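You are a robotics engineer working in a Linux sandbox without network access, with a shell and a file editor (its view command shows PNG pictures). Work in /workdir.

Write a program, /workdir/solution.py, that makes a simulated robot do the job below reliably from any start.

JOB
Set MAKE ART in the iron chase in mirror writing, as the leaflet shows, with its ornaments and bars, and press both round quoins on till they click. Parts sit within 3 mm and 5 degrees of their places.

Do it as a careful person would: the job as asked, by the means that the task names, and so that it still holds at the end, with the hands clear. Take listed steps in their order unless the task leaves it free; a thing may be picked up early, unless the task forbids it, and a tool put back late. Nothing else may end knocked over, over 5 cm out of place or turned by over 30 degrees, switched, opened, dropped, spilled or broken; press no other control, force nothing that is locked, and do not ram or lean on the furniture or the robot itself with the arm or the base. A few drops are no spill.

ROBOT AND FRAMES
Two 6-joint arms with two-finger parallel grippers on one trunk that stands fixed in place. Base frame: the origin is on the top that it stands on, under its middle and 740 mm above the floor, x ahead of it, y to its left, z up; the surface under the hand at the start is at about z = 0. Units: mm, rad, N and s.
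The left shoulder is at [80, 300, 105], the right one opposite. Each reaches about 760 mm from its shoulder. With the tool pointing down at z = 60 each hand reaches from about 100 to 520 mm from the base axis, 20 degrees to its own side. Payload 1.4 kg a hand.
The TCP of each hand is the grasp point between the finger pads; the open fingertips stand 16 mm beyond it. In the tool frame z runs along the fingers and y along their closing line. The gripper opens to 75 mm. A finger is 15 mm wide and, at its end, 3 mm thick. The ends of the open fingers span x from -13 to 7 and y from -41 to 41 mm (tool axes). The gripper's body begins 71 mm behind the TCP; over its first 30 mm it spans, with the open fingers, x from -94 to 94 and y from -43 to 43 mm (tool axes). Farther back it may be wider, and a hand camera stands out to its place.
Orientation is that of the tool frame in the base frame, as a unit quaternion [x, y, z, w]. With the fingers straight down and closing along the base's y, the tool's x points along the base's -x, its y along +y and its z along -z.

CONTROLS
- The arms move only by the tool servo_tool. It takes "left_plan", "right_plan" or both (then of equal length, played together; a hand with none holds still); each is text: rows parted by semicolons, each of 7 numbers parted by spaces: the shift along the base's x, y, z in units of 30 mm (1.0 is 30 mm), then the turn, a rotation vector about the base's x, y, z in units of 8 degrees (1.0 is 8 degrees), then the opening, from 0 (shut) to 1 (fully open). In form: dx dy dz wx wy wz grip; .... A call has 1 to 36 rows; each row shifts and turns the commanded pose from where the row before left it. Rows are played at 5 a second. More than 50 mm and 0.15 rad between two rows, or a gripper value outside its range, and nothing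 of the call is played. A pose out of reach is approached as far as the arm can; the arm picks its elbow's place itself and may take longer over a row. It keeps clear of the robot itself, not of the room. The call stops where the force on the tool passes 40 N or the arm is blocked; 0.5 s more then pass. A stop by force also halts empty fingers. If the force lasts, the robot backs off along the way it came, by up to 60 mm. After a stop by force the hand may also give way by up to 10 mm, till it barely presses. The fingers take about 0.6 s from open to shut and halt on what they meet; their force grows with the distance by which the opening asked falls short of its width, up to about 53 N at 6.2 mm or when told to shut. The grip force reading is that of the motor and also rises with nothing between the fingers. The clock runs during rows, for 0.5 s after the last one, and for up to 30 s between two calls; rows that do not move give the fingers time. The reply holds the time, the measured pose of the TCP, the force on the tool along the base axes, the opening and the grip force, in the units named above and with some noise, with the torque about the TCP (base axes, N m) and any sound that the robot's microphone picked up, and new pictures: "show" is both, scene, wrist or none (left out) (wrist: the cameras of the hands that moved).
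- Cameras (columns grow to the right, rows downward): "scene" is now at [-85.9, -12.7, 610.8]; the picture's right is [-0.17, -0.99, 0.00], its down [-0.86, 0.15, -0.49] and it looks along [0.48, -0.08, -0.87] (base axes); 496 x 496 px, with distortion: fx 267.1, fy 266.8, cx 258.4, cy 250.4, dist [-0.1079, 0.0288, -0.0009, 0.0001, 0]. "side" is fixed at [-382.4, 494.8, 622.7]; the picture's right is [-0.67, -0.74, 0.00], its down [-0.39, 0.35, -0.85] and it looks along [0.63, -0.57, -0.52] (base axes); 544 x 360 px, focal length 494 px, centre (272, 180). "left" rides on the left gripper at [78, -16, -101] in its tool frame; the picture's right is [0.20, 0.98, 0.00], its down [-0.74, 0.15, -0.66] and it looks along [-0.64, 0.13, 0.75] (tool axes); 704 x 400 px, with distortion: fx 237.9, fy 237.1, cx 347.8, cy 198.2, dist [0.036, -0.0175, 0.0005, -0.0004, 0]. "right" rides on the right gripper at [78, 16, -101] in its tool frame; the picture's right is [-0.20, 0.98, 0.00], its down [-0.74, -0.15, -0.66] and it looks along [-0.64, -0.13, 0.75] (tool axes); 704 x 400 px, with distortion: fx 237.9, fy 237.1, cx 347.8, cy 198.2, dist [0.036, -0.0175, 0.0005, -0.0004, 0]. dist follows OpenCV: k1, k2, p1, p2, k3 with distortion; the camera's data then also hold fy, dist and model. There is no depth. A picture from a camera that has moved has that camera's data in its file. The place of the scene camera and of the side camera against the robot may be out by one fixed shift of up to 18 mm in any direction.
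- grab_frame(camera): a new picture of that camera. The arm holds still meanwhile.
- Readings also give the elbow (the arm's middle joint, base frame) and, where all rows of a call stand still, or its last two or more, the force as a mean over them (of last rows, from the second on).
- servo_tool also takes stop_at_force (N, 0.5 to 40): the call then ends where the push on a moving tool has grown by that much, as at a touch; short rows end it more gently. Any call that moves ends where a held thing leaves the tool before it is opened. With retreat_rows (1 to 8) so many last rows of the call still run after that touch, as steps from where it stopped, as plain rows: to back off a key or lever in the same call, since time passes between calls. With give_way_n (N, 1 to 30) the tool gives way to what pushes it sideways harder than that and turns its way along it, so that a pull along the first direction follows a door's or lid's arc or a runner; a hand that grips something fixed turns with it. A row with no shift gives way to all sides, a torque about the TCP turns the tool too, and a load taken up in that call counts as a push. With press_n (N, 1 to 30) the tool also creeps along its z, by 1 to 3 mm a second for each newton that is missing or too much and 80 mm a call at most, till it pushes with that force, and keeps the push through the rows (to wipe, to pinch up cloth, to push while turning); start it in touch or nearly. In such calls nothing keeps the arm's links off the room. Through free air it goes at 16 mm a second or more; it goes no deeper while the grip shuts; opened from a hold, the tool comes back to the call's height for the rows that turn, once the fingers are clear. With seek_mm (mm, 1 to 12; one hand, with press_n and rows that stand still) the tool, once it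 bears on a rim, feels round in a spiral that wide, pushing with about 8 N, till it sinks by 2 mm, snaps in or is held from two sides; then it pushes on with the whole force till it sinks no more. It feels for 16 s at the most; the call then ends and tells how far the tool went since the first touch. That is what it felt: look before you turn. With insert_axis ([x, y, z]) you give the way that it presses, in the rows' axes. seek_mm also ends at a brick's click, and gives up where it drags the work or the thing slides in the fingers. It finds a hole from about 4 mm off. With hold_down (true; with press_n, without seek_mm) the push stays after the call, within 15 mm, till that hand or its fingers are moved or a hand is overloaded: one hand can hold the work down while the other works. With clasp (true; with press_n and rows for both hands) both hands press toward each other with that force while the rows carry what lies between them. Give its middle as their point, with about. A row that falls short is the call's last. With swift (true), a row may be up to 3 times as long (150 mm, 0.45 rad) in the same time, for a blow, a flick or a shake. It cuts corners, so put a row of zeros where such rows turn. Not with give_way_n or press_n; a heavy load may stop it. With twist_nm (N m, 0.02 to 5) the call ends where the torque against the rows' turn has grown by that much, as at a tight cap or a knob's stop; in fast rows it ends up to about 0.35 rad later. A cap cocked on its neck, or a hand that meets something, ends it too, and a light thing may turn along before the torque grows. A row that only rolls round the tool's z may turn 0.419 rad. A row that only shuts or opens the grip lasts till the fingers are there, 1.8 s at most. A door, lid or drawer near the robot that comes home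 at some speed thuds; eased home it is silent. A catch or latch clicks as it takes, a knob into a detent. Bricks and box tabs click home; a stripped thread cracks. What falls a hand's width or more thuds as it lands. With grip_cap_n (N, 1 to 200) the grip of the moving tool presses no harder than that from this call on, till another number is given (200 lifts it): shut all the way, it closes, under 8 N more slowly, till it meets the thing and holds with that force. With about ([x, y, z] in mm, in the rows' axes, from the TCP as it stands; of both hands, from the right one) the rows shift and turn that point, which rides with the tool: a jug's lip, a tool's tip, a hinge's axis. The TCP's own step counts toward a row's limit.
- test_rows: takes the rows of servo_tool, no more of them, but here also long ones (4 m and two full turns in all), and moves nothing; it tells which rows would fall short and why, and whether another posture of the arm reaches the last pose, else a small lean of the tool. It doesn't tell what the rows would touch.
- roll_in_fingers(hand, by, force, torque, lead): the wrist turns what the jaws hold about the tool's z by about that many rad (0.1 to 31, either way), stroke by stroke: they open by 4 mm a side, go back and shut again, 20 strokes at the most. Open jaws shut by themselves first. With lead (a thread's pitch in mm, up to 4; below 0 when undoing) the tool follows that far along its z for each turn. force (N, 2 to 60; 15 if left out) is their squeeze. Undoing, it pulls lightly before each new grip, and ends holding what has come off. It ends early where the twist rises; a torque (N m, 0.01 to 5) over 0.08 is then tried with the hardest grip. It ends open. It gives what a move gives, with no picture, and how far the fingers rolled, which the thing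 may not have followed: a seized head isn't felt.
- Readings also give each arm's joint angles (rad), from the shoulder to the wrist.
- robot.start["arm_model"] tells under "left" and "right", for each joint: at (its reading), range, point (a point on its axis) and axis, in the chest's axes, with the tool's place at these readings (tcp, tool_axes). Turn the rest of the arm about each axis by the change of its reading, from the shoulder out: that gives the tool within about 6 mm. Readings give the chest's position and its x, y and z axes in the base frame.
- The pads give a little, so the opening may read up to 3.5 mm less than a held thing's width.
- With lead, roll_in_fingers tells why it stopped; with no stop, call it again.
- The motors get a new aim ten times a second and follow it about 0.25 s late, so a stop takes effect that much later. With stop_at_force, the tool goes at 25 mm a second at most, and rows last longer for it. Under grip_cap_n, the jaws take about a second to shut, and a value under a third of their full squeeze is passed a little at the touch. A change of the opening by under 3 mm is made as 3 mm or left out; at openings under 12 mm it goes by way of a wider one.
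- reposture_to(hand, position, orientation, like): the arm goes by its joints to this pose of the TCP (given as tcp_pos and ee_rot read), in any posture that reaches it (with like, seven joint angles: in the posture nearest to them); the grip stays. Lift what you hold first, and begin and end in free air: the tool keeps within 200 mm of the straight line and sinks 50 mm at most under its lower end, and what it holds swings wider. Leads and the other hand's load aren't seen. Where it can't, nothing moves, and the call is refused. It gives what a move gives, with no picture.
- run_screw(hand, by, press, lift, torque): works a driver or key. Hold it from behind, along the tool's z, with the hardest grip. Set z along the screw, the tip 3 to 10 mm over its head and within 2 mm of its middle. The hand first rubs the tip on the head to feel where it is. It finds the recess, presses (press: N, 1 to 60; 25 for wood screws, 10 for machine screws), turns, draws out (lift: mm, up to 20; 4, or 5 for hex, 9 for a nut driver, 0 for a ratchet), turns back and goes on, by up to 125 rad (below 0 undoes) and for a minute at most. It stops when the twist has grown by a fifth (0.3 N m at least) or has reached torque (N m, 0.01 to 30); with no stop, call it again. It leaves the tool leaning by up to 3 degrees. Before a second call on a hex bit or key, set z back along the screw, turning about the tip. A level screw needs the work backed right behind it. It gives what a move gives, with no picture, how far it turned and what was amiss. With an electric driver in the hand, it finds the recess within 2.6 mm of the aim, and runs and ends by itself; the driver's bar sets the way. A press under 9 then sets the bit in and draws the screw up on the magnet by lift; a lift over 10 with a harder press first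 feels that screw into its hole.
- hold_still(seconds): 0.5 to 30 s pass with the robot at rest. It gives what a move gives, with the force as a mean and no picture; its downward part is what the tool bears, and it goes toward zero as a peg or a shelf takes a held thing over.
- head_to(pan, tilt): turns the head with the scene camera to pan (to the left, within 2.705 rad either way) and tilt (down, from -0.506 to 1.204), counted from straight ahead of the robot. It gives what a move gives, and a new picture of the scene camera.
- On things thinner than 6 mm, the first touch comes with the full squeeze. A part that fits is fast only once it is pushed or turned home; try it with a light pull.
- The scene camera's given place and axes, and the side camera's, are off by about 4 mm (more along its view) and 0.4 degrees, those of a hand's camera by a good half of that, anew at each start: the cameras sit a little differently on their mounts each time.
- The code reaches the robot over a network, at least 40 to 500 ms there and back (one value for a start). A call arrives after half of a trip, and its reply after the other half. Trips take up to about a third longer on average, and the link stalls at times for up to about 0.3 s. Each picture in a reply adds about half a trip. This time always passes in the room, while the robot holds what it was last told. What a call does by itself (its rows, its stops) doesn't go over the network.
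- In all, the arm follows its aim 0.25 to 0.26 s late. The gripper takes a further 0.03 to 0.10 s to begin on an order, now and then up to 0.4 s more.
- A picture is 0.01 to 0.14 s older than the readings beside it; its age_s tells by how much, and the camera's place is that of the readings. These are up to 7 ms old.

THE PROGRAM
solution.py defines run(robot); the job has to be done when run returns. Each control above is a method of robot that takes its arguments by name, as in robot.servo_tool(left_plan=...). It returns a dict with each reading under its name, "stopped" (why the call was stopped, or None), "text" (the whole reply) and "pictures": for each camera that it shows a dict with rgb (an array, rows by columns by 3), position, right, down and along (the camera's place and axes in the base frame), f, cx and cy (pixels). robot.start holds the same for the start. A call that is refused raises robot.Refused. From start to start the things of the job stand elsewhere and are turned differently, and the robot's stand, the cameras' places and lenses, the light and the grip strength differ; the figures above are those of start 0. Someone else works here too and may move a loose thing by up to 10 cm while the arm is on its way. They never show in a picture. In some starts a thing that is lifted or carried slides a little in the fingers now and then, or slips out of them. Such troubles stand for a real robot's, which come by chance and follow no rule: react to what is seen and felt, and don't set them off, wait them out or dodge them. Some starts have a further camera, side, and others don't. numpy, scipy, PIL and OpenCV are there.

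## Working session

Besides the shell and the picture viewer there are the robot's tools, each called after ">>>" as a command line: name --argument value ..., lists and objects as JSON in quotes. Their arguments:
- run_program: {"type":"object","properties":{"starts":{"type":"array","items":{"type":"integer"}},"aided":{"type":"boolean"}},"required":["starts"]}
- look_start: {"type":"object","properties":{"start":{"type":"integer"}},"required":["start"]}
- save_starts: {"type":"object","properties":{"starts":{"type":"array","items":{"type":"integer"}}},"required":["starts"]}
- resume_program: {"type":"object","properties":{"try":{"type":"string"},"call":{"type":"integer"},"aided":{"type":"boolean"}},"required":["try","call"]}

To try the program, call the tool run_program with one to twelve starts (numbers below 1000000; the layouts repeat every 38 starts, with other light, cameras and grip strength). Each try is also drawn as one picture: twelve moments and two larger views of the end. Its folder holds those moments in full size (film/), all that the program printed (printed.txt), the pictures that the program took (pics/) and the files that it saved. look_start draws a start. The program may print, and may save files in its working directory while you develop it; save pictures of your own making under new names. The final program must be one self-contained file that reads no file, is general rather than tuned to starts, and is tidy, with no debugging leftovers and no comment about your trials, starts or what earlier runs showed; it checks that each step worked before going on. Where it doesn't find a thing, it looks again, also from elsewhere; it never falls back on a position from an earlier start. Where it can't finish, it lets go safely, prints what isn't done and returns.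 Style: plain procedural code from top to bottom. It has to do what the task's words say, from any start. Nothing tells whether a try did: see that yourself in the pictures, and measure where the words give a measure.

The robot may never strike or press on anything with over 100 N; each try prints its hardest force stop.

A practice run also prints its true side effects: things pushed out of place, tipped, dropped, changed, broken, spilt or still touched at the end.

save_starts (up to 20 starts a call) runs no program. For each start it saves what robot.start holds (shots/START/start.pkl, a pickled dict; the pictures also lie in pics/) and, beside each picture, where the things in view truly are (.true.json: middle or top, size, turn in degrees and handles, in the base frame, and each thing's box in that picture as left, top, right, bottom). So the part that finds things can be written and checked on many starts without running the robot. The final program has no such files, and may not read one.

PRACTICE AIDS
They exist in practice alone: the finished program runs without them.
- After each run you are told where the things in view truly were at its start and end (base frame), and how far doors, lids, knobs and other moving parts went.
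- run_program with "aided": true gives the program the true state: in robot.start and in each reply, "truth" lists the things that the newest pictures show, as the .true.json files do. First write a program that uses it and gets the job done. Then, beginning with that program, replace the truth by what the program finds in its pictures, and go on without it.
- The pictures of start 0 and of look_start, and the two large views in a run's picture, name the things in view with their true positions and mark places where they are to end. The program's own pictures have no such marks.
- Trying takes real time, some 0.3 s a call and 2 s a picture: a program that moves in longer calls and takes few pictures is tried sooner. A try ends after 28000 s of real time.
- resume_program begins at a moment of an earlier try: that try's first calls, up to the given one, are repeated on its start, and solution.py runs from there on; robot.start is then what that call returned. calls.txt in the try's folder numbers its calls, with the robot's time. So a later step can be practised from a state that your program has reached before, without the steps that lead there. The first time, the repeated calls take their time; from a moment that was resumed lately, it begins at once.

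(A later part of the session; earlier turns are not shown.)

```bash
cd /workdir; cat src/10_head.py src/20_geom.py src/30_edges.py
```

```text
"""Sets the printing form MAKE ART in the iron chase and locks it with the two quoins.

Units are mm, rad and N. Poses are 4 x 4 matrices. The frame of the chase and of each part has its
origin in the middle of its underside, x along the lines of type and y up the letters.
"""
import re
from types import SimpleNamespace as Record

import cv2
import numpy as np
from scipy.ndimage import gaussian_filter1d, maximum_filter1d
from scipy.spatial.transform import Rotation

# ---------------------------------------------------------------- the form, as the leaflet shows it

OUTER, INNER, WALL_TOP, FLOOR = (102.5, 83.8), (88.5, 69.8), 13., 5.
PINS, PIN_TOP = ((-75.5, 14.2), (20.5, -56.8)), 15.
BLOCK_TOP, GLYPH_TOP, QUOIN_FOOT = 21., 23.2, 11.1
SIZE = {'M': (40, 42, BLOCK_TOP), 'A': (34, 42, BLOCK_TOP), 'K': (33, 42, BLOCK_TOP), 'E': (28, 42, BLOCK_TOP),
        'R': (32, 42, BLOCK_TOP), 'T': (30, 42, BLOCK_TOP), 'diamond': (20, 42, BLOCK_TOP),
        'tree': (20, 42, BLOCK_TOP), 'long bar': (136, 14, 14), 'side bar': (110, 14, 14), 'quoin': (26, 26, 19)}
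HALF_TURN_ALIKE = ('diamond', 'long bar', 'side bar')
LENGTHWISE = {'long bar': 0, 'side bar': 1}   # the chase's axis along which a bar lies
GLYPHS = {
    'M': [[(-18, 18.6), (-18, -18.4), (-11.1, -18.4), (-10.7, 6.7), (-3.4, -12.8), (3.4, -12.8), (10.7, 6.7),
           (11.1, -18.4), (18, -18.4), (18, 18.6), (7.3, 18.6), (0, -2.5), (-7.3, 18.6)]],
    'A': [[(-3.8, 18.5), (-14.9, -18.3), (-7.3, -18.3), (-5.1, -11), (5.1, -11), (7.3, -18.3), (14.9, -18.3),
           (3.8, 18.5)], [(0, 5.4), (3, -4.4), (-3, -4.4)]],
    'K': [[(14.3, 18.4), (7.3, 18.4), (7.2, .8), (-5.4, 18.4), (-13.6, 18.4), (-3.5, 3.7), (-14.2, -18.3),
           (-6, -18.3), (1.8, -2.9), (7.3, -4.2), (7.3, -18.3), (14.3, -18.3)]],
    'E': [[(11.9, 18.3), (-11.9, 18.3), (-11.9, 11.5), (4.9, 11.5), (4.9, 3.2), (-8.2, 3.2), (-8.2, -3.2),
           (4.9, -3.2), (4.9, -11.5), (-11.9, -11.5), (-11.9, -18.3), (11.9, -18.3)]],
    'R': [[(13.8, 18.5), (-1.7, 18.5), (-7.9, 16.9), (-12, 12.8), (-13.7, 7.6), (-12.1, 1.9), (-6.3, -3.3),
           (-14, -18.5), (-5.8, -18.5), (1.7, -3.7), (6.7, -3.8), (6.7, -18.5), (13.8, -18.5)],
          [(-6.2, 10), (-2.2, 12), (6.7, 11.9), (6.7, 2.8), (-3.3, 2.9), (-6.3, 5.8)]],
    'T': [[(-12.9, 18.4), (-12.9, 11.2), (-3.6, 11.2), (-3.6, -18.5), (3.6, -18.5), (3.6, 11.2), (12.9, 11.2),
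           (12.9, 18.4)]],
    'diamond': [[(0, 15), (-8, 0), (0, -15), (8, 0)]],
    'tree': [[(0, 18.8), (-5.6, 2), (-2.6, 1.4), (-7.8, -11.4), (-2, -11.7), (-1.9, -19), (1.9, -19), (2, -11.7),
              (7.8, -11.4), (2.6, 1.4), (5.6, 2)]]}
# Kind, x, y and turn of each place in the chase, in the leaflet's order.
PLACES = (('M', 68.5, 48.8, 0), ('A', 31.5, 48.8, 0), ('K', -2, 48.8, 0), ('E', -32.5, 48.8, 0),
          ('long bar', 20.5, 20.8, 0),
          ('diamond', 78.5, -7.2, 0), ('A', 51.5, -7.2, 0), ('R', 18.5, -7.2, 0), ('T', -12.5, -7.2, 0),
          ('tree', -37.5, -7.2, 0),
          ('long bar', 20.5, -35.2, 0), ('side bar', -54.5, 14.8, np.pi / 2),
          ('quoin', *PINS[0], 0), ('quoin', *PINS[1], 0))

# ---------------------------------------------------------------- the robot

HANDS = ('left', 'right')
BASE = {'left': np.array([60., 300., 105.]), 'right': np.array([60., -300., 105.])}
JOINT_AT = np.array([[0, 0, 0], [20, 0, 0], [20, 0, 264], [265, 0, 324], [265, 0, 250], [265, 0, 250]], float)
JOINT_AXIS = np.array([[0, 0, 1], [0, 1, 0], [0, 1, 0], [0, 1, 0], [1, 0, 0], [0, 0, 1]], float)
JOINT_LOW = np.array([-2.55, -1.50, -1.17, -3.05, -1.48, -2.05])
JOINT_HIGH = np.array([2.55, 2.0, 1.45, -0.04, 1.48, 2.05])
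# How far a joint's command has to lead it, backward and forward, and how much more for each mm of reach.
FRICTION = np.array([[-.0045, -.002, -.009, -.008, -.006, -.0065], [.0045, .006, .008, .005, .006, .0065]])
PER_REACH = np.array([[0, -3.6e-5, 0, 0, 0, 0], [0, 1.1e-5, 1.4e-5, 0, 0, 0]])
BACKLASH = np.array([.003, .0015, 0, 0, 0, 0])         # how far a link trails its motor
STIFFNESS = np.array([80, 80, 80, 10, 10, 10]) * 1e3   # N mm for each rad that a joint is held off its command
SHOULDER, WRIST = [1], [3, 4, 5]
TIP = np.array([0., 0., 18.])
DOWN = np.diag([-1., 1., -1.])
# Outline of a finger as its camera sees it: tool x, distance from its gripping face, tool z.
FINGER = np.array([[-47.2, 2.1, -33], [-10.7, -.1, 8], [-1.8, .2, 16], [5.2, 1.4, 16], [6.3, 2.5, 16],
                   [6.5, 7.5, -12.5], [6.7, 21.4, -46]])
MOUNT = {'left': ((-.599, -.4884, 1.3038), (78, -16, -101)), 'right': ((-.5152, -.6325, 1.6896), (78, 16, -101))}


class GiveUp(Exception):
    """The job can't be carried on."""


class Setback(Exception):
    """A step didn't work; it can be tried anew after a fresh look."""


# ---------------------------------------------------------------- geometry

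def rot(vector):
    return cv2.Rodrigues(np.asarray(vector, float))[0]


def turn_of(R):
    return Rotation.from_matrix(R).as_rotvec()


def frame(R=np.eye(3), p=(0, 0, 0)):
    T = np.eye(4)
    T[:3, :3], T[:3, 3] = R, p
    return T


def shift(x, y, z):
    return frame(p=(x, y, z))


def flat(x, y, yaw, z=0.):
    return frame(rot([0, 0, yaw]), (x, y, z))


def inv(T):
    return frame(T[:3, :3].T, -T[:3, :3].T @ T[:3, 3])


def apply(T, points):
    return np.asarray(points, float) @ T[:3, :3].T + T[:3, 3]


def nudged(T, twist):
    return T @ frame(rot(twist[3:]), twist[:3])


def twist_between(A, B):
    D = inv(A) @ B
    return np.r_[D[:3, 3], turn_of(D[:3, :3])]


def yaw_of(T):
    return np.arctan2(T[1, 0] - T[0, 1], T[0, 0] + T[1, 1])


def levelled(T, z=0.):
    return flat(T[0, 3], T[1, 3], yaw_of(T), z)


def wrap(angle, period=2 * np.pi):
    return (angle + period / 2) % period - period / 2


def tool(p, yaw, lean=0., side=0.):
    """A tool pose with the fingers down; lean swings them away from the camera, side along their closing line."""
    return frame(rot([0, 0, yaw]) @ rot([0, -lean, 0]) @ rot([side, 0, 0]) @ DOWN, p)


def chain(hand, q):
    """The tool pose at joint angles q, with a point on each joint's axis and that axis."""
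    G, points, axes = frame(p=BASE[hand]), [], []
    for at, axis, angle in zip(JOINT_AT, JOINT_AXIS, q):
        points.append(apply(G, at))
        axes.append(G[:3, :3] @ axis)
        R = rot(axis * angle)
        G = G @ frame(R, at - R @ at)
    return G @ frame(DOWN, (221, 0, 83.7)), np.array(points), np.array(axes)


def fk(hand, q):
    return chain(hand, q)[0]


def ik(hand, T):
    """Joint angles for one tool pose or a stack of them."""
    wrist = T[..., :3, :3] @ np.array([-44, 0, -166.3]) + T[..., :3, 3] - BASE[hand]
    yaw = np.arctan2(wrist[..., 1], wrist[..., 0])
    R, c, s = T[..., :3, :3] @ DOWN, np.cos(yaw)[..., None], np.sin(yaw)[..., None]
    ahead, across = c * R[..., 0, :] + s * R[..., 1, :], c * R[..., 1, :] - s * R[..., 0, :]
    side = -np.arcsin(np.clip(across[..., 2], -1, 1))
    pitch = np.arctan2(ahead[..., 2], R[..., 2, 2])
    roll = np.arctan2(across[..., 0], across[..., 1])
    r = np.hypot(wrist[..., 0], wrist[..., 1]) - 20 + 74 * np.sin(pitch)
    z = wrist[..., 2] + 74 * np.cos(pitch)
    upper, fore = 264., np.hypot(245, 60)
    bend = np.arccos(np.clip((r * r + z * z - upper ** 2 - fore ** 2) / (2 * upper * fore), -1, 1))
    shoulder = np.arctan2(r, z) - np.arctan2(fore * np.sin(bend), upper + fore * np.cos(bend))
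    elbow = bend - np.arctan2(245, 60)
    return np.stack([yaw, shoulder, elbow, pitch - shoulder - elbow, side, roll], -1)


def joint_room(q):
    return np.minimum(q - JOINT_LOW, JOINT_HIGH - q).min(-1)


def box(pose, low, high):
    return inv(pose), np.array(low, float), np.array(high, float)


def part_box(kind, pose):
    x, y, z = SIZE[kind]
    return box(pose, (-x / 2, -y / 2, 0), (x / 2, y / 2, z))


def chase_boxes(pose):
    (ox, oy), (ix, iy) = OUTER, INNER
    return [box(pose, (-ox, iy, 0), (ox, oy, WALL_TOP)), box(pose, (-ox, -oy, 0), (ox, -iy, WALL_TOP)),
            box(pose, (ix, -oy, 0), (ox, oy, WALL_TOP)), box(pose, (-ox, -oy, 0), (-ix, oy, WALL_TOP)),
            box(pose, (-ox, -oy, 0), (ox, oy, FLOOR))]


def hidden(eye, points, boxes):
    """Which points have one of the boxes between them and the eye."""
    out = np.zeros(len(points), bool)
    for into, low, high in boxes:
        start = apply(into, eye)
        way = apply(into, points) - start
        way[np.abs(way) < 1e-9] = 1e-9
        a, b = (low + .15 - start) / way, (high - .15 - start) / way
        enter, leave = np.minimum(a, b).max(1), np.maximum(a, b).min(1)
        out |= (enter < leave) & (enter < .999) & (leave > 0)
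    return out


# ---------------------------------------------------------------- fitting a thing's edges to a picture

def view_of(picture):
    U, _, Vt = np.linalg.svd(np.array([picture['right'], picture['down'], picture['along']]).T)
    K = np.array([[picture['f'], 0, picture['cx']], [0, picture.get('fy', picture['f']), picture['cy']], [0, 0, 1]])
    rgb = picture['rgb'].astype(np.float32)
    return Record(pose=frame(U @ Vt, picture['position']), K=K, rgb=rgb, free=np.ones(rgb.shape[:2], np.uint8),
                  dist=np.array(picture.get('dist', np.zeros(5)), float))


def pixels(view, points):
    """Pixel places of points given in the camera's frame."""
    depth = np.maximum(points[..., 2], 1e-3)
    x, y = points[..., 0] / depth, points[..., 1] / depth
    k1, k2, p1, p2, k3 = view.dist
    r = np.minimum(x * x + y * y, 3.6)
    u, v = x * k + 2 * p1 * x * y + p2 * (r + 2 * x * x), y * k + 2 * p2 * x * y + p1 * (r + 2 * y * y)
    return np.clip(np.stack([view.K[0, 0] * u + view.K[0, 2], view.K[1, 1] * v + view.K[1, 2]], -1), -9999, 9999)


def sample(image, uv, how=cv2.INTER_LINEAR):
    uv = uv.astype(np.float32)
    return cv2.remap(image, uv[..., 0], uv[..., 1], how, borderValue=0)


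def line(a, b, step, trim=1.5):
    """Rows of point and direction along an edge."""
    a, b = np.array(a, float), np.array(b, float)
    length = np.linalg.norm(b - a)
    count = max(1, int(round((length - 2 * trim) / step)))
    places = trim + (length - 2 * trim) * (np.arange(count) + .5) / count
    return np.c_[a + places[:, None] * (b - a) / length, np.tile((b - a) / length, (count, 1))]


def corners(x, y, z):
    return [(x, y, z), (-x, y, z), (-x, -y, z), (x, -y, z)]


def outline(points, step):
    return np.vstack([line(a, b, step) for a, b in zip(points, points[1:] + points[:1])
                      if np.linalg.norm(np.subtract(a, b)) > 3.5])


def circle(x, y, z, radius, count):
    a = np.arange(count) * 2 * np.pi / count
    return np.c_[x + radius * np.cos(a), y + radius * np.sin(a), 0 * a + z, -np.sin(a), np.cos(a), 0 * a]


def glyph_mask(kind):
    """The glyph on a grid of 0.2 mm that spans 60 mm."""
    return cv2.fillPoly(np.zeros((301, 301), np.uint8),
                        [np.rint((np.array(p) + 30) * 5).astype(np.int32) for p in GLYPHS[kind]], 1)


def edges_of(kind, eye):
    """The edges of a thing that an eye sees, both in the thing's frame."""
    if kind == 'chase':
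        edges = np.vstack([outline(corners(*OUTER, WALL_TOP), 3), outline(corners(*OUTER, 0), 12),
                           outline(corners(*INNER, WALL_TOP), 3)])
        return edges[~hidden(eye, edges[:, :3], chase_boxes(np.eye(4)))]
    x, y, z = np.array(SIZE[kind]) * (.5, .5, 1)
    if kind == 'quoin':
        toward, spread = np.arctan2(eye[1], eye[0]), np.arccos(min(1., x / np.hypot(*eye[:2])))
        top, foot = circle(0, 0, z, x - .3, 48), circle(0, 0, 0, QUOIN_FOOT, 32)
        flanks = [line((x * np.cos(a), x * np.sin(a), 8), (x * np.cos(a), x * np.sin(a), z), 1.5)
                  for a in (toward - spread, toward + spread)]
        return np.vstack([top, foot[foot[:, :2] @ eye[:2] > QUOIN_FOOT * (x + .35 * eye[2])]] + flanks)
    step = 2 if kind in GLYPHS else 2.5
    top, foot = corners(x, y, z), corners(x, y, 0)
    edges = np.vstack([outline(top, step), outline(foot, step)] + [line(a, b, step) for a, b in zip(top, foot)])
    edges = edges[~hidden(eye, edges[:, :3], [part_box(kind, np.eye(4))])]
    if kind not in GLYPHS:
        return edges
    glyph = np.vstack([outline([(*p, GLYPH_TOP) for p in shape], step) for shape in GLYPHS[kind]])
    glyph[(eye[0] - glyph[:, 0]) * glyph[:, 4] > (eye[1] - glyph[:, 1]) * glyph[:, 3], 2] = z
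    outward = np.r_[np.full(len(edges), -1.2), np.full(len(glyph), 1.2)][:, None]
    edges, mask = np.vstack([edges, glyph]), glyph_mask(kind)
    beside = edges[:, :2] + outward * np.c_[edges[:, 4], -edges[:, 3]]
    covered = np.zeros(len(edges), bool)
    for height in np.linspace(z, GLYPH_TOP, 3):
        on_ray = beside + (eye[:2] - beside) * np.maximum(height - edges[:, 2:3], 0) / (eye[2] - edges[:, 2:3])
        cell = np.clip(np.rint((on_ray + 30) * 5).astype(int), 0, 300)
        covered |= (mask[cell[:, 1], cell[:, 0]] > 0) & (edges[:, 2] > z - .1)
    return edges[~covered]


def finger_edges(opening):
    edges = []
    for side in (-1, 1):
        p = FINGER * (1, side, 1) + (0, side * opening / 2, 0)
        edges += [line(p[0], p[1], 1, 2), line(p[1], p[2], 1, .8), line(p[3], p[4], 1, .8),
                  line(p[4], p[5], 1.5, 2), line(p[5], p[6], 1.5, 2)]
    return np.vstack(edges)


def mask_gripper(view, mount, opening):
    """Marks the gripper's own pixels as not free."""
    hulls = [np.array([(x, y, z) for x, z in ((11, -58), (-60, -58), (11, -150), (-60, -150)) for y in (-45, 45)])]
    for side in (-1, 1):
        tip = np.vstack([FINGER[1:6], [(6.5, 0, -12.5), (-29, 0, -12.5), (-29, 5, -12.5)]])
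        root = np.array([(6.5, 0, -12.5), (6.5, 7.5, -12.5), (-29, 0, -12.5), (8, 26, -52), (8, 26, -75),
                         (8, 0, -75), (-70, 0, -58), (-60, 26, -75)])
        hulls += [p * (1, side, 1) + (0, side * opening / 2, 0) for p in (tip, root)]
    for hull in hulls:
        uv = np.rint(pixels(view, apply(inv(mount), hull))).astype(np.int32)
        cv2.fillConvexPoly(view.free, cv2.convexHull(uv), 0)
    view.free = cv2.erode(view.free, np.ones((5, 5), np.uint8))


def probe_edges(view, pose, edges, reach):
    """For each edge point: how a twist of the pose moves it across its edge, and the contrast along that way."""
    points = edges[:, :3]
    uv = pixels(view, apply(pose, points))
    tangent = pixels(view, apply(pose, points + edges[:, 3:])) - uv
    tangent /= np.linalg.norm(tangent, axis=1, keepdims=True) + 1e-9
    normal = tangent[:, ::-1] * (1, -1)
    steps = np.diag([1e-2] * 3 + [1e-4] * 3)
    slopes = np.stack([((pixels(view, apply(nudged(pose, s), points)) - uv) * normal).sum(1) / s.sum()
                       for s in steps], 1)
    across = np.arange(-reach - 3, reach + 3.01, .5)
    grid = uv[:, None] + across[None, :, None] * normal[:, None]
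    colours = np.mean([sample(view.rgb, grid + s * tangent[:, None], cv2.INTER_CUBIC)
                       for s in (-1.5, -.5, .5, 1.5)], 0)
    inside = ((grid > 4) & (grid < np.array(view.free.shape[::-1]) - 5)).all(2)
    free = (sample(view.free, grid, cv2.INTER_NEAREST) > 0) & inside & (apply(pose, points)[:, 2:] > 20)
    change = 2 * np.linalg.norm(gaussian_filter1d(colours, 1.6, axis=1, order=1), axis=2)
    contrast = free * change / (np.linalg.norm(gaussian_filter1d(colours, 3, axis=1), axis=2) + 40)
    return slopes, across[6:-6], contrast[:, 6:-6], free[:, 6:-6]


def fit_edges(view, guess, doubt, visible):
    """Fits a pose in the camera's frame. doubt is the covariance of the guess; visible(pose) gives the edges."""
    scales = np.linalg.cholesky(doubt + 1e-12 * np.eye(6))
    u, random = np.zeros(6), np.random.default_rng(0)
    failed = Record(pose=guess, twist=np.zeros(6), doubt=doubt, share=0., count=0)
    for spread in (1, .4, .15):
        pose = nudged(guess, scales @ u)
        edges = visible(pose)
        if len(edges) < 8:
            return failed
        slopes, _, _, free = probe_edges(view, pose, edges, 4)
        if free.any(1).sum() < 8:
            return failed
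        reach = 3 * spread * np.percentile(np.linalg.norm(slopes @ scales, axis=1)[free.any(1)], 80)
        if reach < 2:
            break
        reach = int(np.clip(reach, 4, 70))
        slopes, across, contrast, free = probe_edges(view, pose, edges, reach)
        used = free.any(1)
        A, contrast, free = slopes[used] @ scales, contrast[used], free[used]
        peaks = np.clip((contrast * (contrast >= maximum_filter1d(contrast, 5, axis=1)) - .008) / .04, 0, 1)
        mean, cov = np.zeros(6), np.eye(6) * spread ** 2
        for _ in range(9):
            tries = np.vstack([mean, random.multivariate_normal(mean, cov, 2000)])
            blur = max(2., .4 * np.sqrt(np.median(((A @ cov) * A).sum(1))))
            reward = np.where(free, np.minimum(gaussian_filter1d(peaks, blur, axis=1) * blur * 2.507, 1), .3)
            cell = np.clip(np.rint((tries @ A.T + reach) * 2).astype(int), 0, len(across) - 1)
            score = reward[np.arange(len(A)), cell].sum(1) - .5 * ((tries + u) ** 2).sum(1)
            best = tries[np.argsort(-score)[:50]]
            mean, cov = best[:16].mean(0), 1.3 * np.cov(best.T) + 1e-8 * np.eye(6)
        u = u + mean
    for reach, noise in ((4, 1.5), (3, 1.), (2, .6), (2, .4)):
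        pose = nudged(guess, scales @ u)
        edges = visible(pose)
        if len(edges) < 8:
            return failed
        slopes, across, contrast, free = probe_edges(view, pose, edges, reach)
        A, middle = slopes @ scales, contrast[:, 1:-1]
        is_peak = (middle > contrast[:, :-2]) & (middle >= contrast[:, 2:]) & free[:, :-2] & free[:, 2:]
        merit = is_peak * np.minimum(middle, .08) * np.exp(-(across[1:-1] / reach) ** 2)
        k, i = merit.argmax(1) + 1, np.arange(len(A))
        before, peak, after = contrast[i, k - 1], contrast[i, k], contrast[i, k + 1]
        found = across[k] + np.clip(.25 * (before - after) / np.minimum(before - 2 * peak + after, -1e-9), -1, 1)
        trust, step = np.clip((peak - .008) / .04, 0, 1) * (merit.max(1) > 0), np.zeros(6)
        for _ in range(5):
            weight = trust / (1 + ((found - A @ step) / noise) ** 2) ** 2
            information = (A.T * weight) @ A + np.eye(6)
            step = np.linalg.solve(information, (A.T * weight) @ found - u)
        u = u + step
    count = int(((np.abs(found - A @ step) < 1) & (trust > .1)).sum())
    return Record(pose=nudged(guess, scales @ u), twist=scales @ u, count=count,
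                  doubt=scales @ np.linalg.inv(information) @ scales.T,
                  share=count / max(1, free[:, len(across) // 2].sum()))


def fit_thing(view, kind, guess, doubt, covers=()):
    """Fits a thing's pose in the base frame; covers are boxes in the frame of the guess that may hide it."""
    to_camera = inv(view.pose) @ guess

    def visible(pose):
        edges = edges_of(kind, inv(pose)[:3, 3])
        if kind == 'chase':
            return edges[~hidden(inv(pose)[:3, 3], edges[:, :3], covers)]
        return edges[~hidden(inv(to_camera)[:3, 3], apply(inv(to_camera) @ pose, edges[:, :3]), covers)]

    fit = fit_edges(view, to_camera, doubt, visible)
    fit.pose = view.pose @ fit.pose
    return fit


def spread_of(*sigmas):
    return np.diag(np.square(sigmas))
```

```bash
cd /workdir; cat src/40_room.py src/50_move.py
```

```text
# ---------------------------------------------------------------- room for the hand

def finger_points(opening):
    """Points all over both fingers, in the tool's frame."""
    points = []
    for height in (0, 2, 4, 7, 10, 13, 16, 19, 23, 28, 36, 46, 58, 70):
        thick = np.interp(height, (0, 28.5, 62, 70), (3, 7.5, 21.4, 26))
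        back = np.interp(height, (0, 8, 49, 75), (-2, -11, -47, -70))
        for x in np.linspace(back, 6.5, int(min((6.5 - back) / 4, 6)) + 2):
            points += [(x, side * (opening / 2 + depth), 16 - height) for side in (-1, 1) for depth in (0, thick)]
    return np.array(points)


def hand_balls(hand, opening):
    """The hand and wrist as rows of centre and radius, in the tool's frame."""
    fingers = finger_points(opening)
    body = [(x, y, -87, 20) for x in (-74, -52, -30, -8) for y in (-44, -22, 0, 22, 44)]
    body += [(-44, 0, z, 42) for z in (-130, -165, -200, -240)]
    body += [(*MOUNT[hand][1], 18), (50, MOUNT[hand][1][1], -110, 14), (20, MOUNT[hand][1][1], -115, 14)]
    return np.vstack([np.c_[fingers, np.zeros(len(fingers))], body])


def part_balls(kind, pose):
    """Points on a part's lower and upper rim, as balls without radius."""
    x, y, z = np.array(SIZE[kind]) * (.5, .5, 1)
    rims = [circle(0, 0, h, x, 16) if kind == 'quoin' else outline(corners(x, y, h), 4) for h in (0, z)]
    points = np.vstack([rim[:, :3] for rim in rims] + ([] if kind == 'quoin' else [corners(x, y, 0)]))
    return np.c_[apply(pose, points), np.zeros(len(points))]


def distances(points, boxes):
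    """How far each point is from the nearest box; inside one it is below zero."""
    least = np.full(points.shape[:-1], np.inf)
    for into, low, high in boxes:
        local = apply(into, points)
        beyond = np.maximum(low - local, local - high)
        least = np.minimum(least, np.linalg.norm(np.maximum(beyond, 0), axis=-1) + np.minimum(beyond.max(-1), 0))
    return least


def clearance(poses, balls, boxes):
    """The least distance between the boxes and the balls, carried to each of the poses."""
    return (distances(np.array([apply(T, balls[:, :3]) for T in poses]), boxes) - balls[:, 3]).min()


def lowest(pose, balls):
    return (apply(pose, balls[:, :3])[:, 2] - balls[:, 3]).min()


def robot_boxes():
    """The mast of the head and the feet of the arms."""
    boxes = [box(flat(0, 0, yaw), (-52, -52, 0), (52, 22, 60)) for yaw in np.arange(8) * np.pi / 4]
    boxes.append(box(frame(rot([0, -.28, 0]), (0, 0, 40)), (-32, -32, 0), (32, 32, 600)))
    for hand in HANDS:
        foot = shift(*BASE[hand][:2], 0)
        boxes += [box(foot, (-52, -52, 0), (52, 52, 150)), box(foot, (-42, -105, 0), (42, 105, 22))]
    return boxes


def pose_of(job, part):
    return part.pose if part.seat is None else job.chase @ part.seat


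def obstacles(job, arm=None, near=None, without=None):
    """Boxes for all that the arm's hand must not meet; with near, parts far from that point are left out."""
    boxes = job.furniture + robot_boxes() + chase_boxes(job.chase)[:4]
    boxes += [box(flat(*BASE[other.hand][:2], other.rest), (-170, -65, 125), (265, 65, 480))
              for other in job.arms.values() if arm is not None and other is not arm]
    boxes += [box(job.chase, (x - 3, y - 3, 0), (x + 3, y + 3, PIN_TOP)) for x, y in PINS]
    for part in job.parts:
        if part is without or part.held:
            continue
        pose = pose_of(job, part)
        if near is None or np.linalg.norm(pose[:2, 3] - near[:2]) < 220:
            into, low, high = part_box(part.kind, pose)
            boxes.append((into, low, high + (0, 0, 1.5 if part.kind in GLYPHS else 0)))
    return boxes


def foot_room(hand, poses):
    """About how much nearer to the foot of an arm the robot would let this hand come, at each of the poses."""
    balls = np.array([(-20, 22, -54, 108), (-20, -22, -54, 108), (*MOUNT[hand][1], 76), (-2, 0, 6, 75)])
    points = np.einsum('pij,nj->pni', poses[:, :3, :3], balls[:, :3]) + poses[:, None, :3, 3]
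    points -= np.where(points[..., 1:2] > 0, BASE['left'], BASE['right'])
    points[..., 2] = np.maximum(points[..., 2] - 19, 0)
    return (np.linalg.norm(points, axis=2) - balls[:, 3]).min(1)


def reachable(job, arm, poses, margin=.04):
    poses = np.array(poses)
    return (joint_room(ik(arm.hand, poses) - job.belief[arm.slots]) > margin) & (foot_room(arm.hand, poses) > -8)


def raised(pose, by):
    return shift(0, 0, by) @ pose


# ---------------------------------------------------------------- moving an arm

def read_joints(hand, reply):
    return ik(hand, frame(Rotation.from_quat(reply[hand + '_ee_rot']).as_matrix(), reply[hand + '_tcp_pos']))


def new_arm(hand, reply):
    """q is the joints' reading, aim their command, and play what the links lag behind the reading."""
    q, first = read_joints(hand, reply), 6 * HANDS.index(hand)
    return Record(hand=hand, slots=slice(first, first + 6), q=q, aim=q.copy(), play=np.zeros(6),
                  mount=frame(rot(MOUNT[hand][0]), MOUNT[hand][1]), opening=reply[hand + '_opening'],
                  asked=reply[hand + '_opening'], load=None, parked=False, rest=.6 * np.sign(BASE[hand][1]))


def true_joints(job, arm):
    return arm.q + job.belief[arm.slots] + arm.play


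def tool_pose(job, arm):
    return fk(arm.hand, true_joints(job, arm))


def lose(job, part, pose):
    """Forgets a part that isn't where it was thought to be, and notes where to look for it."""
    job.parts = [other for other in job.parts if other is not part]
    job.lost_at = pose[:3, 3] * (1, 1, 0)
    for arm in job.arms.values():
        if arm.load is part:
            arm.load = None
    raise Setback('lost sight of the %s' % part.kind)


def rows_for(hand, a, b):
    step = twist_between(fk(hand, a), fk(hand, b))
    return int(max(np.linalg.norm(step[:3]) / 38, np.linalg.norm(step[3:]) / .125)) + 1


def send(job, arm, commands, still=2, **options):
    """Plays one row for each of the joint commands, then rows that stand still, and takes the readings."""
    stops = [arm.aim] + [np.clip(q, JOINT_LOW, JOINT_HIGH) for q in commands]
    commands = [q for a, b in zip(stops, stops[1:]) for q in np.linspace(a, b, rows_for(arm.hand, a, b) + 1)[1:]]
    commands += [stops[-1]] * still
    while commands:
        batch, commands = commands[:36], commands[36:]
        poses = [fk(arm.hand, q) for q in [arm.aim] + batch]
        rows = [np.r_[(b[:3, 3] - a[:3, 3]) / 30, np.degrees(turn_of(b[:3, :3] @ a[:3, :3].T)) / 8, arm.asked / 75]
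                for a, b in zip(poses, poses[1:])]
        plan = '; '.join(' '.join('%.5f' % value for value in row) for row in rows)
        reply = job.robot.servo_tool(**{arm.hand + '_plan': plan}, **options)
        q = read_joints(arm.hand, reply)
        arm.play = np.clip(arm.play - q + arm.q, -BACKLASH, BACKLASH)
        arm.q, arm.aim, arm.opening, arm.parked = q, batch[-1], reply[arm.hand + '_opening'], False
        trace('send', job, arm, reply)  #D
        job.clicked |= re.search('heard:.*(snap|click)', reply['text']) is not None
        reply['stopped'] = reply['stopped'] or 'out of reach' in reply['text']
        if reply['stopped']:
            arm.aim = q
            break
    if arm.load is not None and arm.asked == 0:
        if reply['stopped'] and still > 1:
            send(job, arm, [], still=1)
        if arm.opening < arm.load.width - 7:
            lose(job, arm.load, tool_pose(job, arm))
    return reply


def friction(arm, q):
    return FRICTION + PER_REACH * np.linalg.norm(fk(arm.hand, q)[:2, 3] - BASE[arm.hand][:2])


def follow(job, arm, path, ease_off=True):
    """Takes the arm through true joint angles, with commands that make up for friction and backlash.
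    ease_off first takes back what the command lies beyond something that the hand has met."""
    here, play, lead, commands = true_joints(job, arm), arm.play, arm.aim - arm.q, []
    if ease_off:
        lead = np.clip(lead, *1.5 * friction(arm, here))
    for q in path:
        step, (back, forth) = q - here, friction(arm, q)
        moving = np.abs(step) > (.0008, .001, .0015, .0015, .002, .003)
        needed = np.where(step > 0, np.maximum(forth, lead - step / 2), np.minimum(back, lead - step / 2))
        lead, play = np.where(moving, needed, lead), np.where(moving, -np.sign(step) * BACKLASH, play)
        if not commands:
            commands.append(here - job.belief[arm.slots] - play + lead)
        here = np.where(moving, q, here)
        commands.append(here - job.belief[arm.slots] - play + lead)
    return send(job, arm, commands)


def runs_free(arm):
    """Notes that the hand touches nothing, so that the command can't lie much beyond the friction."""
    lead, band = arm.aim - arm.q, friction(arm, arm.q)
    arm.aim = arm.q + np.clip(.8 * lead + .2 * np.clip(lead, *band), *2.5 * band)


def straight(hand, start, goal, step):
    """Joint angles along the straight line between two poses of the tool, so many mm apart."""
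    way, turn = goal[:3, 3] - start[:3, 3], turn_of(goal[:3, :3] @ start[:3, :3].T)
    count = int(max(np.linalg.norm(way) / step, np.linalg.norm(turn) / .06)) + 1
    return list(ik(hand, np.array([frame(rot(turn * share) @ start[:3, :3], start[:3, 3] + way * share)
                                   for share in np.linspace(0, 1, count + 1)[1:]])))


def glide(job, arm, goal, step=8., ease_off=True):
    return follow(job, arm, straight(arm.hand, tool_pose(job, arm), goal, step), ease_off)


def fine_joints(hand, q, goal, slack=0.):
    """Joint angles that give the fingertips their place and turn in goal while base and elbow stay as in q, and
    the shoulder too if that leaves the height within slack. The hand tilts a little, but as friction holds those
    joints fast, the move ends more exactly than one of all joints."""
    for which in (WRIST, WRIST + SHOULDER):
        found = q.copy()
        for _ in range(4):
            pose, origins, axes = chain(hand, found)
            tip = apply(pose, TIP)
            off = np.r_[turn_of(goal[:3, :3] @ pose[:3, :3].T)[2], apply(goal, TIP) - tip]
            slopes = np.c_[axes[:, 2], np.cross(axes, tip - origins)][which, :len(which)]
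            found[which] += np.clip(np.linalg.solve(slopes.T, off[:len(which)]), -.2, .2)
        if abs(off[3]) < slack:
            break
    return found


def above(arm, goal, up):
    """The pose so far over the goal from which a fine move gets there without a tilt."""
    return fk(arm.hand, fine_joints(arm.hand, ik(arm.hand, goal), raised(goal, up)))


def creep(job, arm, goal, which=SHOULDER + WRIST, slack=0., ease_off=True):
    """Makes a fine move, or only the share that some joints have in it."""
    here = true_joints(job, arm)
    there = np.where(np.isin(range(6), which), fine_joints(arm.hand, here, goal, slack), here)
    rows = int(np.linalg.norm((fk(arm.hand, there) - fk(arm.hand, here))[:3, 3]) / 4) + 1
    return follow(job, arm, np.linspace(here, there, rows + 1)[1:], ease_off)


def miss(job, arm, goal):
    """How far the fingertips are from a pose, sideways and upward. A turn counts as it shows 50 mm away."""
    pose = tool_pose(job, arm)
    off, turn = apply(pose, TIP) - apply(goal, TIP), turn_of(pose[:3, :3] @ goal[:3, :3].T)
    return max(np.linalg.norm(off[:2]), 50 * abs(turn[2])), off[2]


def settle(job, arm, goal, within, slack=2.5):
    """Moves the tool to a pose and corrects it by the readings. Tells whether it got there or met something."""
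    for attempt in range(6):
        aside, over = miss(job, arm, goal)
        fine = fine_joints(arm.hand, true_joints(job, arm), goal, slack)
        near = np.linalg.norm(twist_between(goal, fk(arm.hand, fine))[3:]) < .03 + .008 * attempt
        trace('settle', job, arm, attempt, aside, over, near)  #D
        if near and aside < within + .3 * attempt and abs(over) < slack + .2 * attempt:
            return True
        if attempt == 5 or attempt > 0 and over > slack + (6.5 if attempt == 1 else 2.5):
            trace('say', job, 'BLOCKED' if attempt < 5 else 'UNSETTLED', aside, over)  #D
            return aside < within + 3 and abs(over) < slack + 2.5
        if near:
            reply = creep(job, arm, goal, slack=slack, ease_off=attempt == 0)
        else:
            reply = glide(job, arm, goal, ease_off=attempt == 0)
        if reply['stopped']:
            return False


def bear(job, arm, point, force):
    """Pushes with a point of the tool with a force, given along the base's axes, and eases off again."""
    pose, origins, axes = chain(arm.hand, true_joints(job, arm))
    lead = np.cross(axes, apply(pose, point) - origins) @ force / STIFFNESS
    ramp = list(np.linspace(0, 1, int(np.linalg.norm(force) / 3) + 4)[1:])
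    rest = arm.q + np.clip(arm.aim - arm.q, *friction(arm, arm.q))
    send(job, arm, [rest + share * lead for share in ramp + [1] * 4 + ramp[::-2]] + [arm.q])


def set_opening(job, arm, opening):
    arm.asked = float(np.clip(opening, 0, 75))
    return send(job, arm, [], still=4)


def balls_of(arm):
    balls = hand_balls(arm.hand, max(arm.opening, arm.asked))
    return balls if arm.load is None else np.vstack([balls, part_balls(arm.load.kind, arm.load.in_hand)])


def swing(hand, start, goal, balls):
    """Poses from start to goal, even in the joints and in the height of the hand's lowest point."""
    q0, q1 = ik(hand, start), ik(hand, goal)
    coarse = [fk(hand, q) for q in np.linspace(q0, q1, 7)]
    need = max(max(np.linalg.norm(d[:3]) / 30, np.linalg.norm(d[3:]) / .115)
               for d in map(twist_between, coarse, coarse[1:]))
    count = int(6 * need) + 1
    heights = np.linspace(lowest(start, balls), lowest(goal, balls), count + 1)
    poses = [fk(hand, q) for q in np.linspace(q0, q1, count + 1)]
    return [raised(T, height - lowest(T, balls)) for T, height in zip(poses, heights)][1:]


def drawn_in(hand, pose, balls, radius, height):
    """The pose pulled toward the arm's foot, with the hand's lowest point at a height."""
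    wrist = apply(pose, (-44, 0, -166.3)) - BASE[hand]
    inward = wrist[:2] * min(0, radius / np.linalg.norm(wrist[:2]) - 1)
    return shift(*inward, height - lowest(pose, balls)) @ pose


def travel(job, arm, goal):
    """Moves the hand over the things on the table and round the tall ones. Tells whether it got there."""
    start, balls = tool_pose(job, arm), balls_of(arm)
    berths = [(boxes, min(wanted, clearance([start, goal], balls, boxes) - 1))
              for boxes, wanted in ((obstacles(job, arm), 8), (job.furniture, 28), (job.tins, 8))]
    routes = [[]] + [[drawn_in(arm.hand, T, balls, radius, height) for T in ends]
                     for height in (45, 80, 130) for radius in (600, 380, 320, 260, 200)
                     for ends in ([start], [goal], [start, goal])]
    best, path = -np.inf, None
    for route in routes:
        stops = [start] + route + [goal]
        poses = [T for a, b in zip(stops, stops[1:]) for T in swing(arm.hand, a, b, balls)]
        if reachable(job, arm, poses, .01).all():
            spare = min((clearance(poses, balls, boxes) - berth) / max(berth, 8) for boxes, berth in berths)
            if spare > best:
                best, path = spare, poses
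            if spare >= 0:
                break
    trace('travel', job, arm, best, [round(berth) for _, berth in berths], route)  #D
    if best < -.7:
        return False
    joints = [true_joints(job, arm)] + list(ik(arm.hand, np.array(path)))
    eased = [np.mean(joints[:2], 0)] + joints[1:-1] + [np.mean(joints[-2:], 0), joints[-1]]
    arrived = not follow(job, arm, eased)['stopped'] and np.abs(miss(job, arm, goal)).max() < 15
    if arrived:
        runs_free(arm)
    return arrived


def rise(job, arm, height=40.):
    """Lifts the hand straight up till its lowest point is at that height, at first by a fine move."""
    for short in (2, 6):
        here, pose = true_joints(job, arm), tool_pose(job, arm)
        lift = height - lowest(pose, balls_of(arm))
        if lift > short:
            far = lift > 18 and reachable(job, arm, [raised(pose, lift)], .01)[0]
            first = fine_joints(arm.hand, here, raised(pose, 15 if far else lift))
            rest = straight(arm.hand, fk(arm.hand, first), raised(pose, lift), 10) if far else []
            follow(job, arm, list(np.linspace(here, first, 4)[1:]) + rest)


def folded(arm, yaw):
    return tool(BASE[arm.hand] + rot([0, 0, yaw]) @ (185, 0, 35), yaw, .2)


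def park(job, arm):
    """Folds an arm away to its own side."""
    if arm.parked:
        return
    rise(job, arm)
    side, balls = np.sign(BASE[arm.hand][1]), balls_of(arm)
    for yaw in side * np.array([.6, .9, .3, 1.2, 0]):
        goal = folded(arm, yaw)
        if clearance([goal], balls, obstacles(job)) > 20 and travel(job, arm, goal):
            arm.parked, arm.rest = True, yaw
            return
    raise GiveUp('the %s arm finds no way to its resting place' % arm.hand)


def use(job, hand):
    """The arm to work with, once the other one is out of the way."""
    park(job, job.arms[HANDS[1 - HANDS.index(hand)]])
    job.hand = hand
    return job.arms[hand]
```

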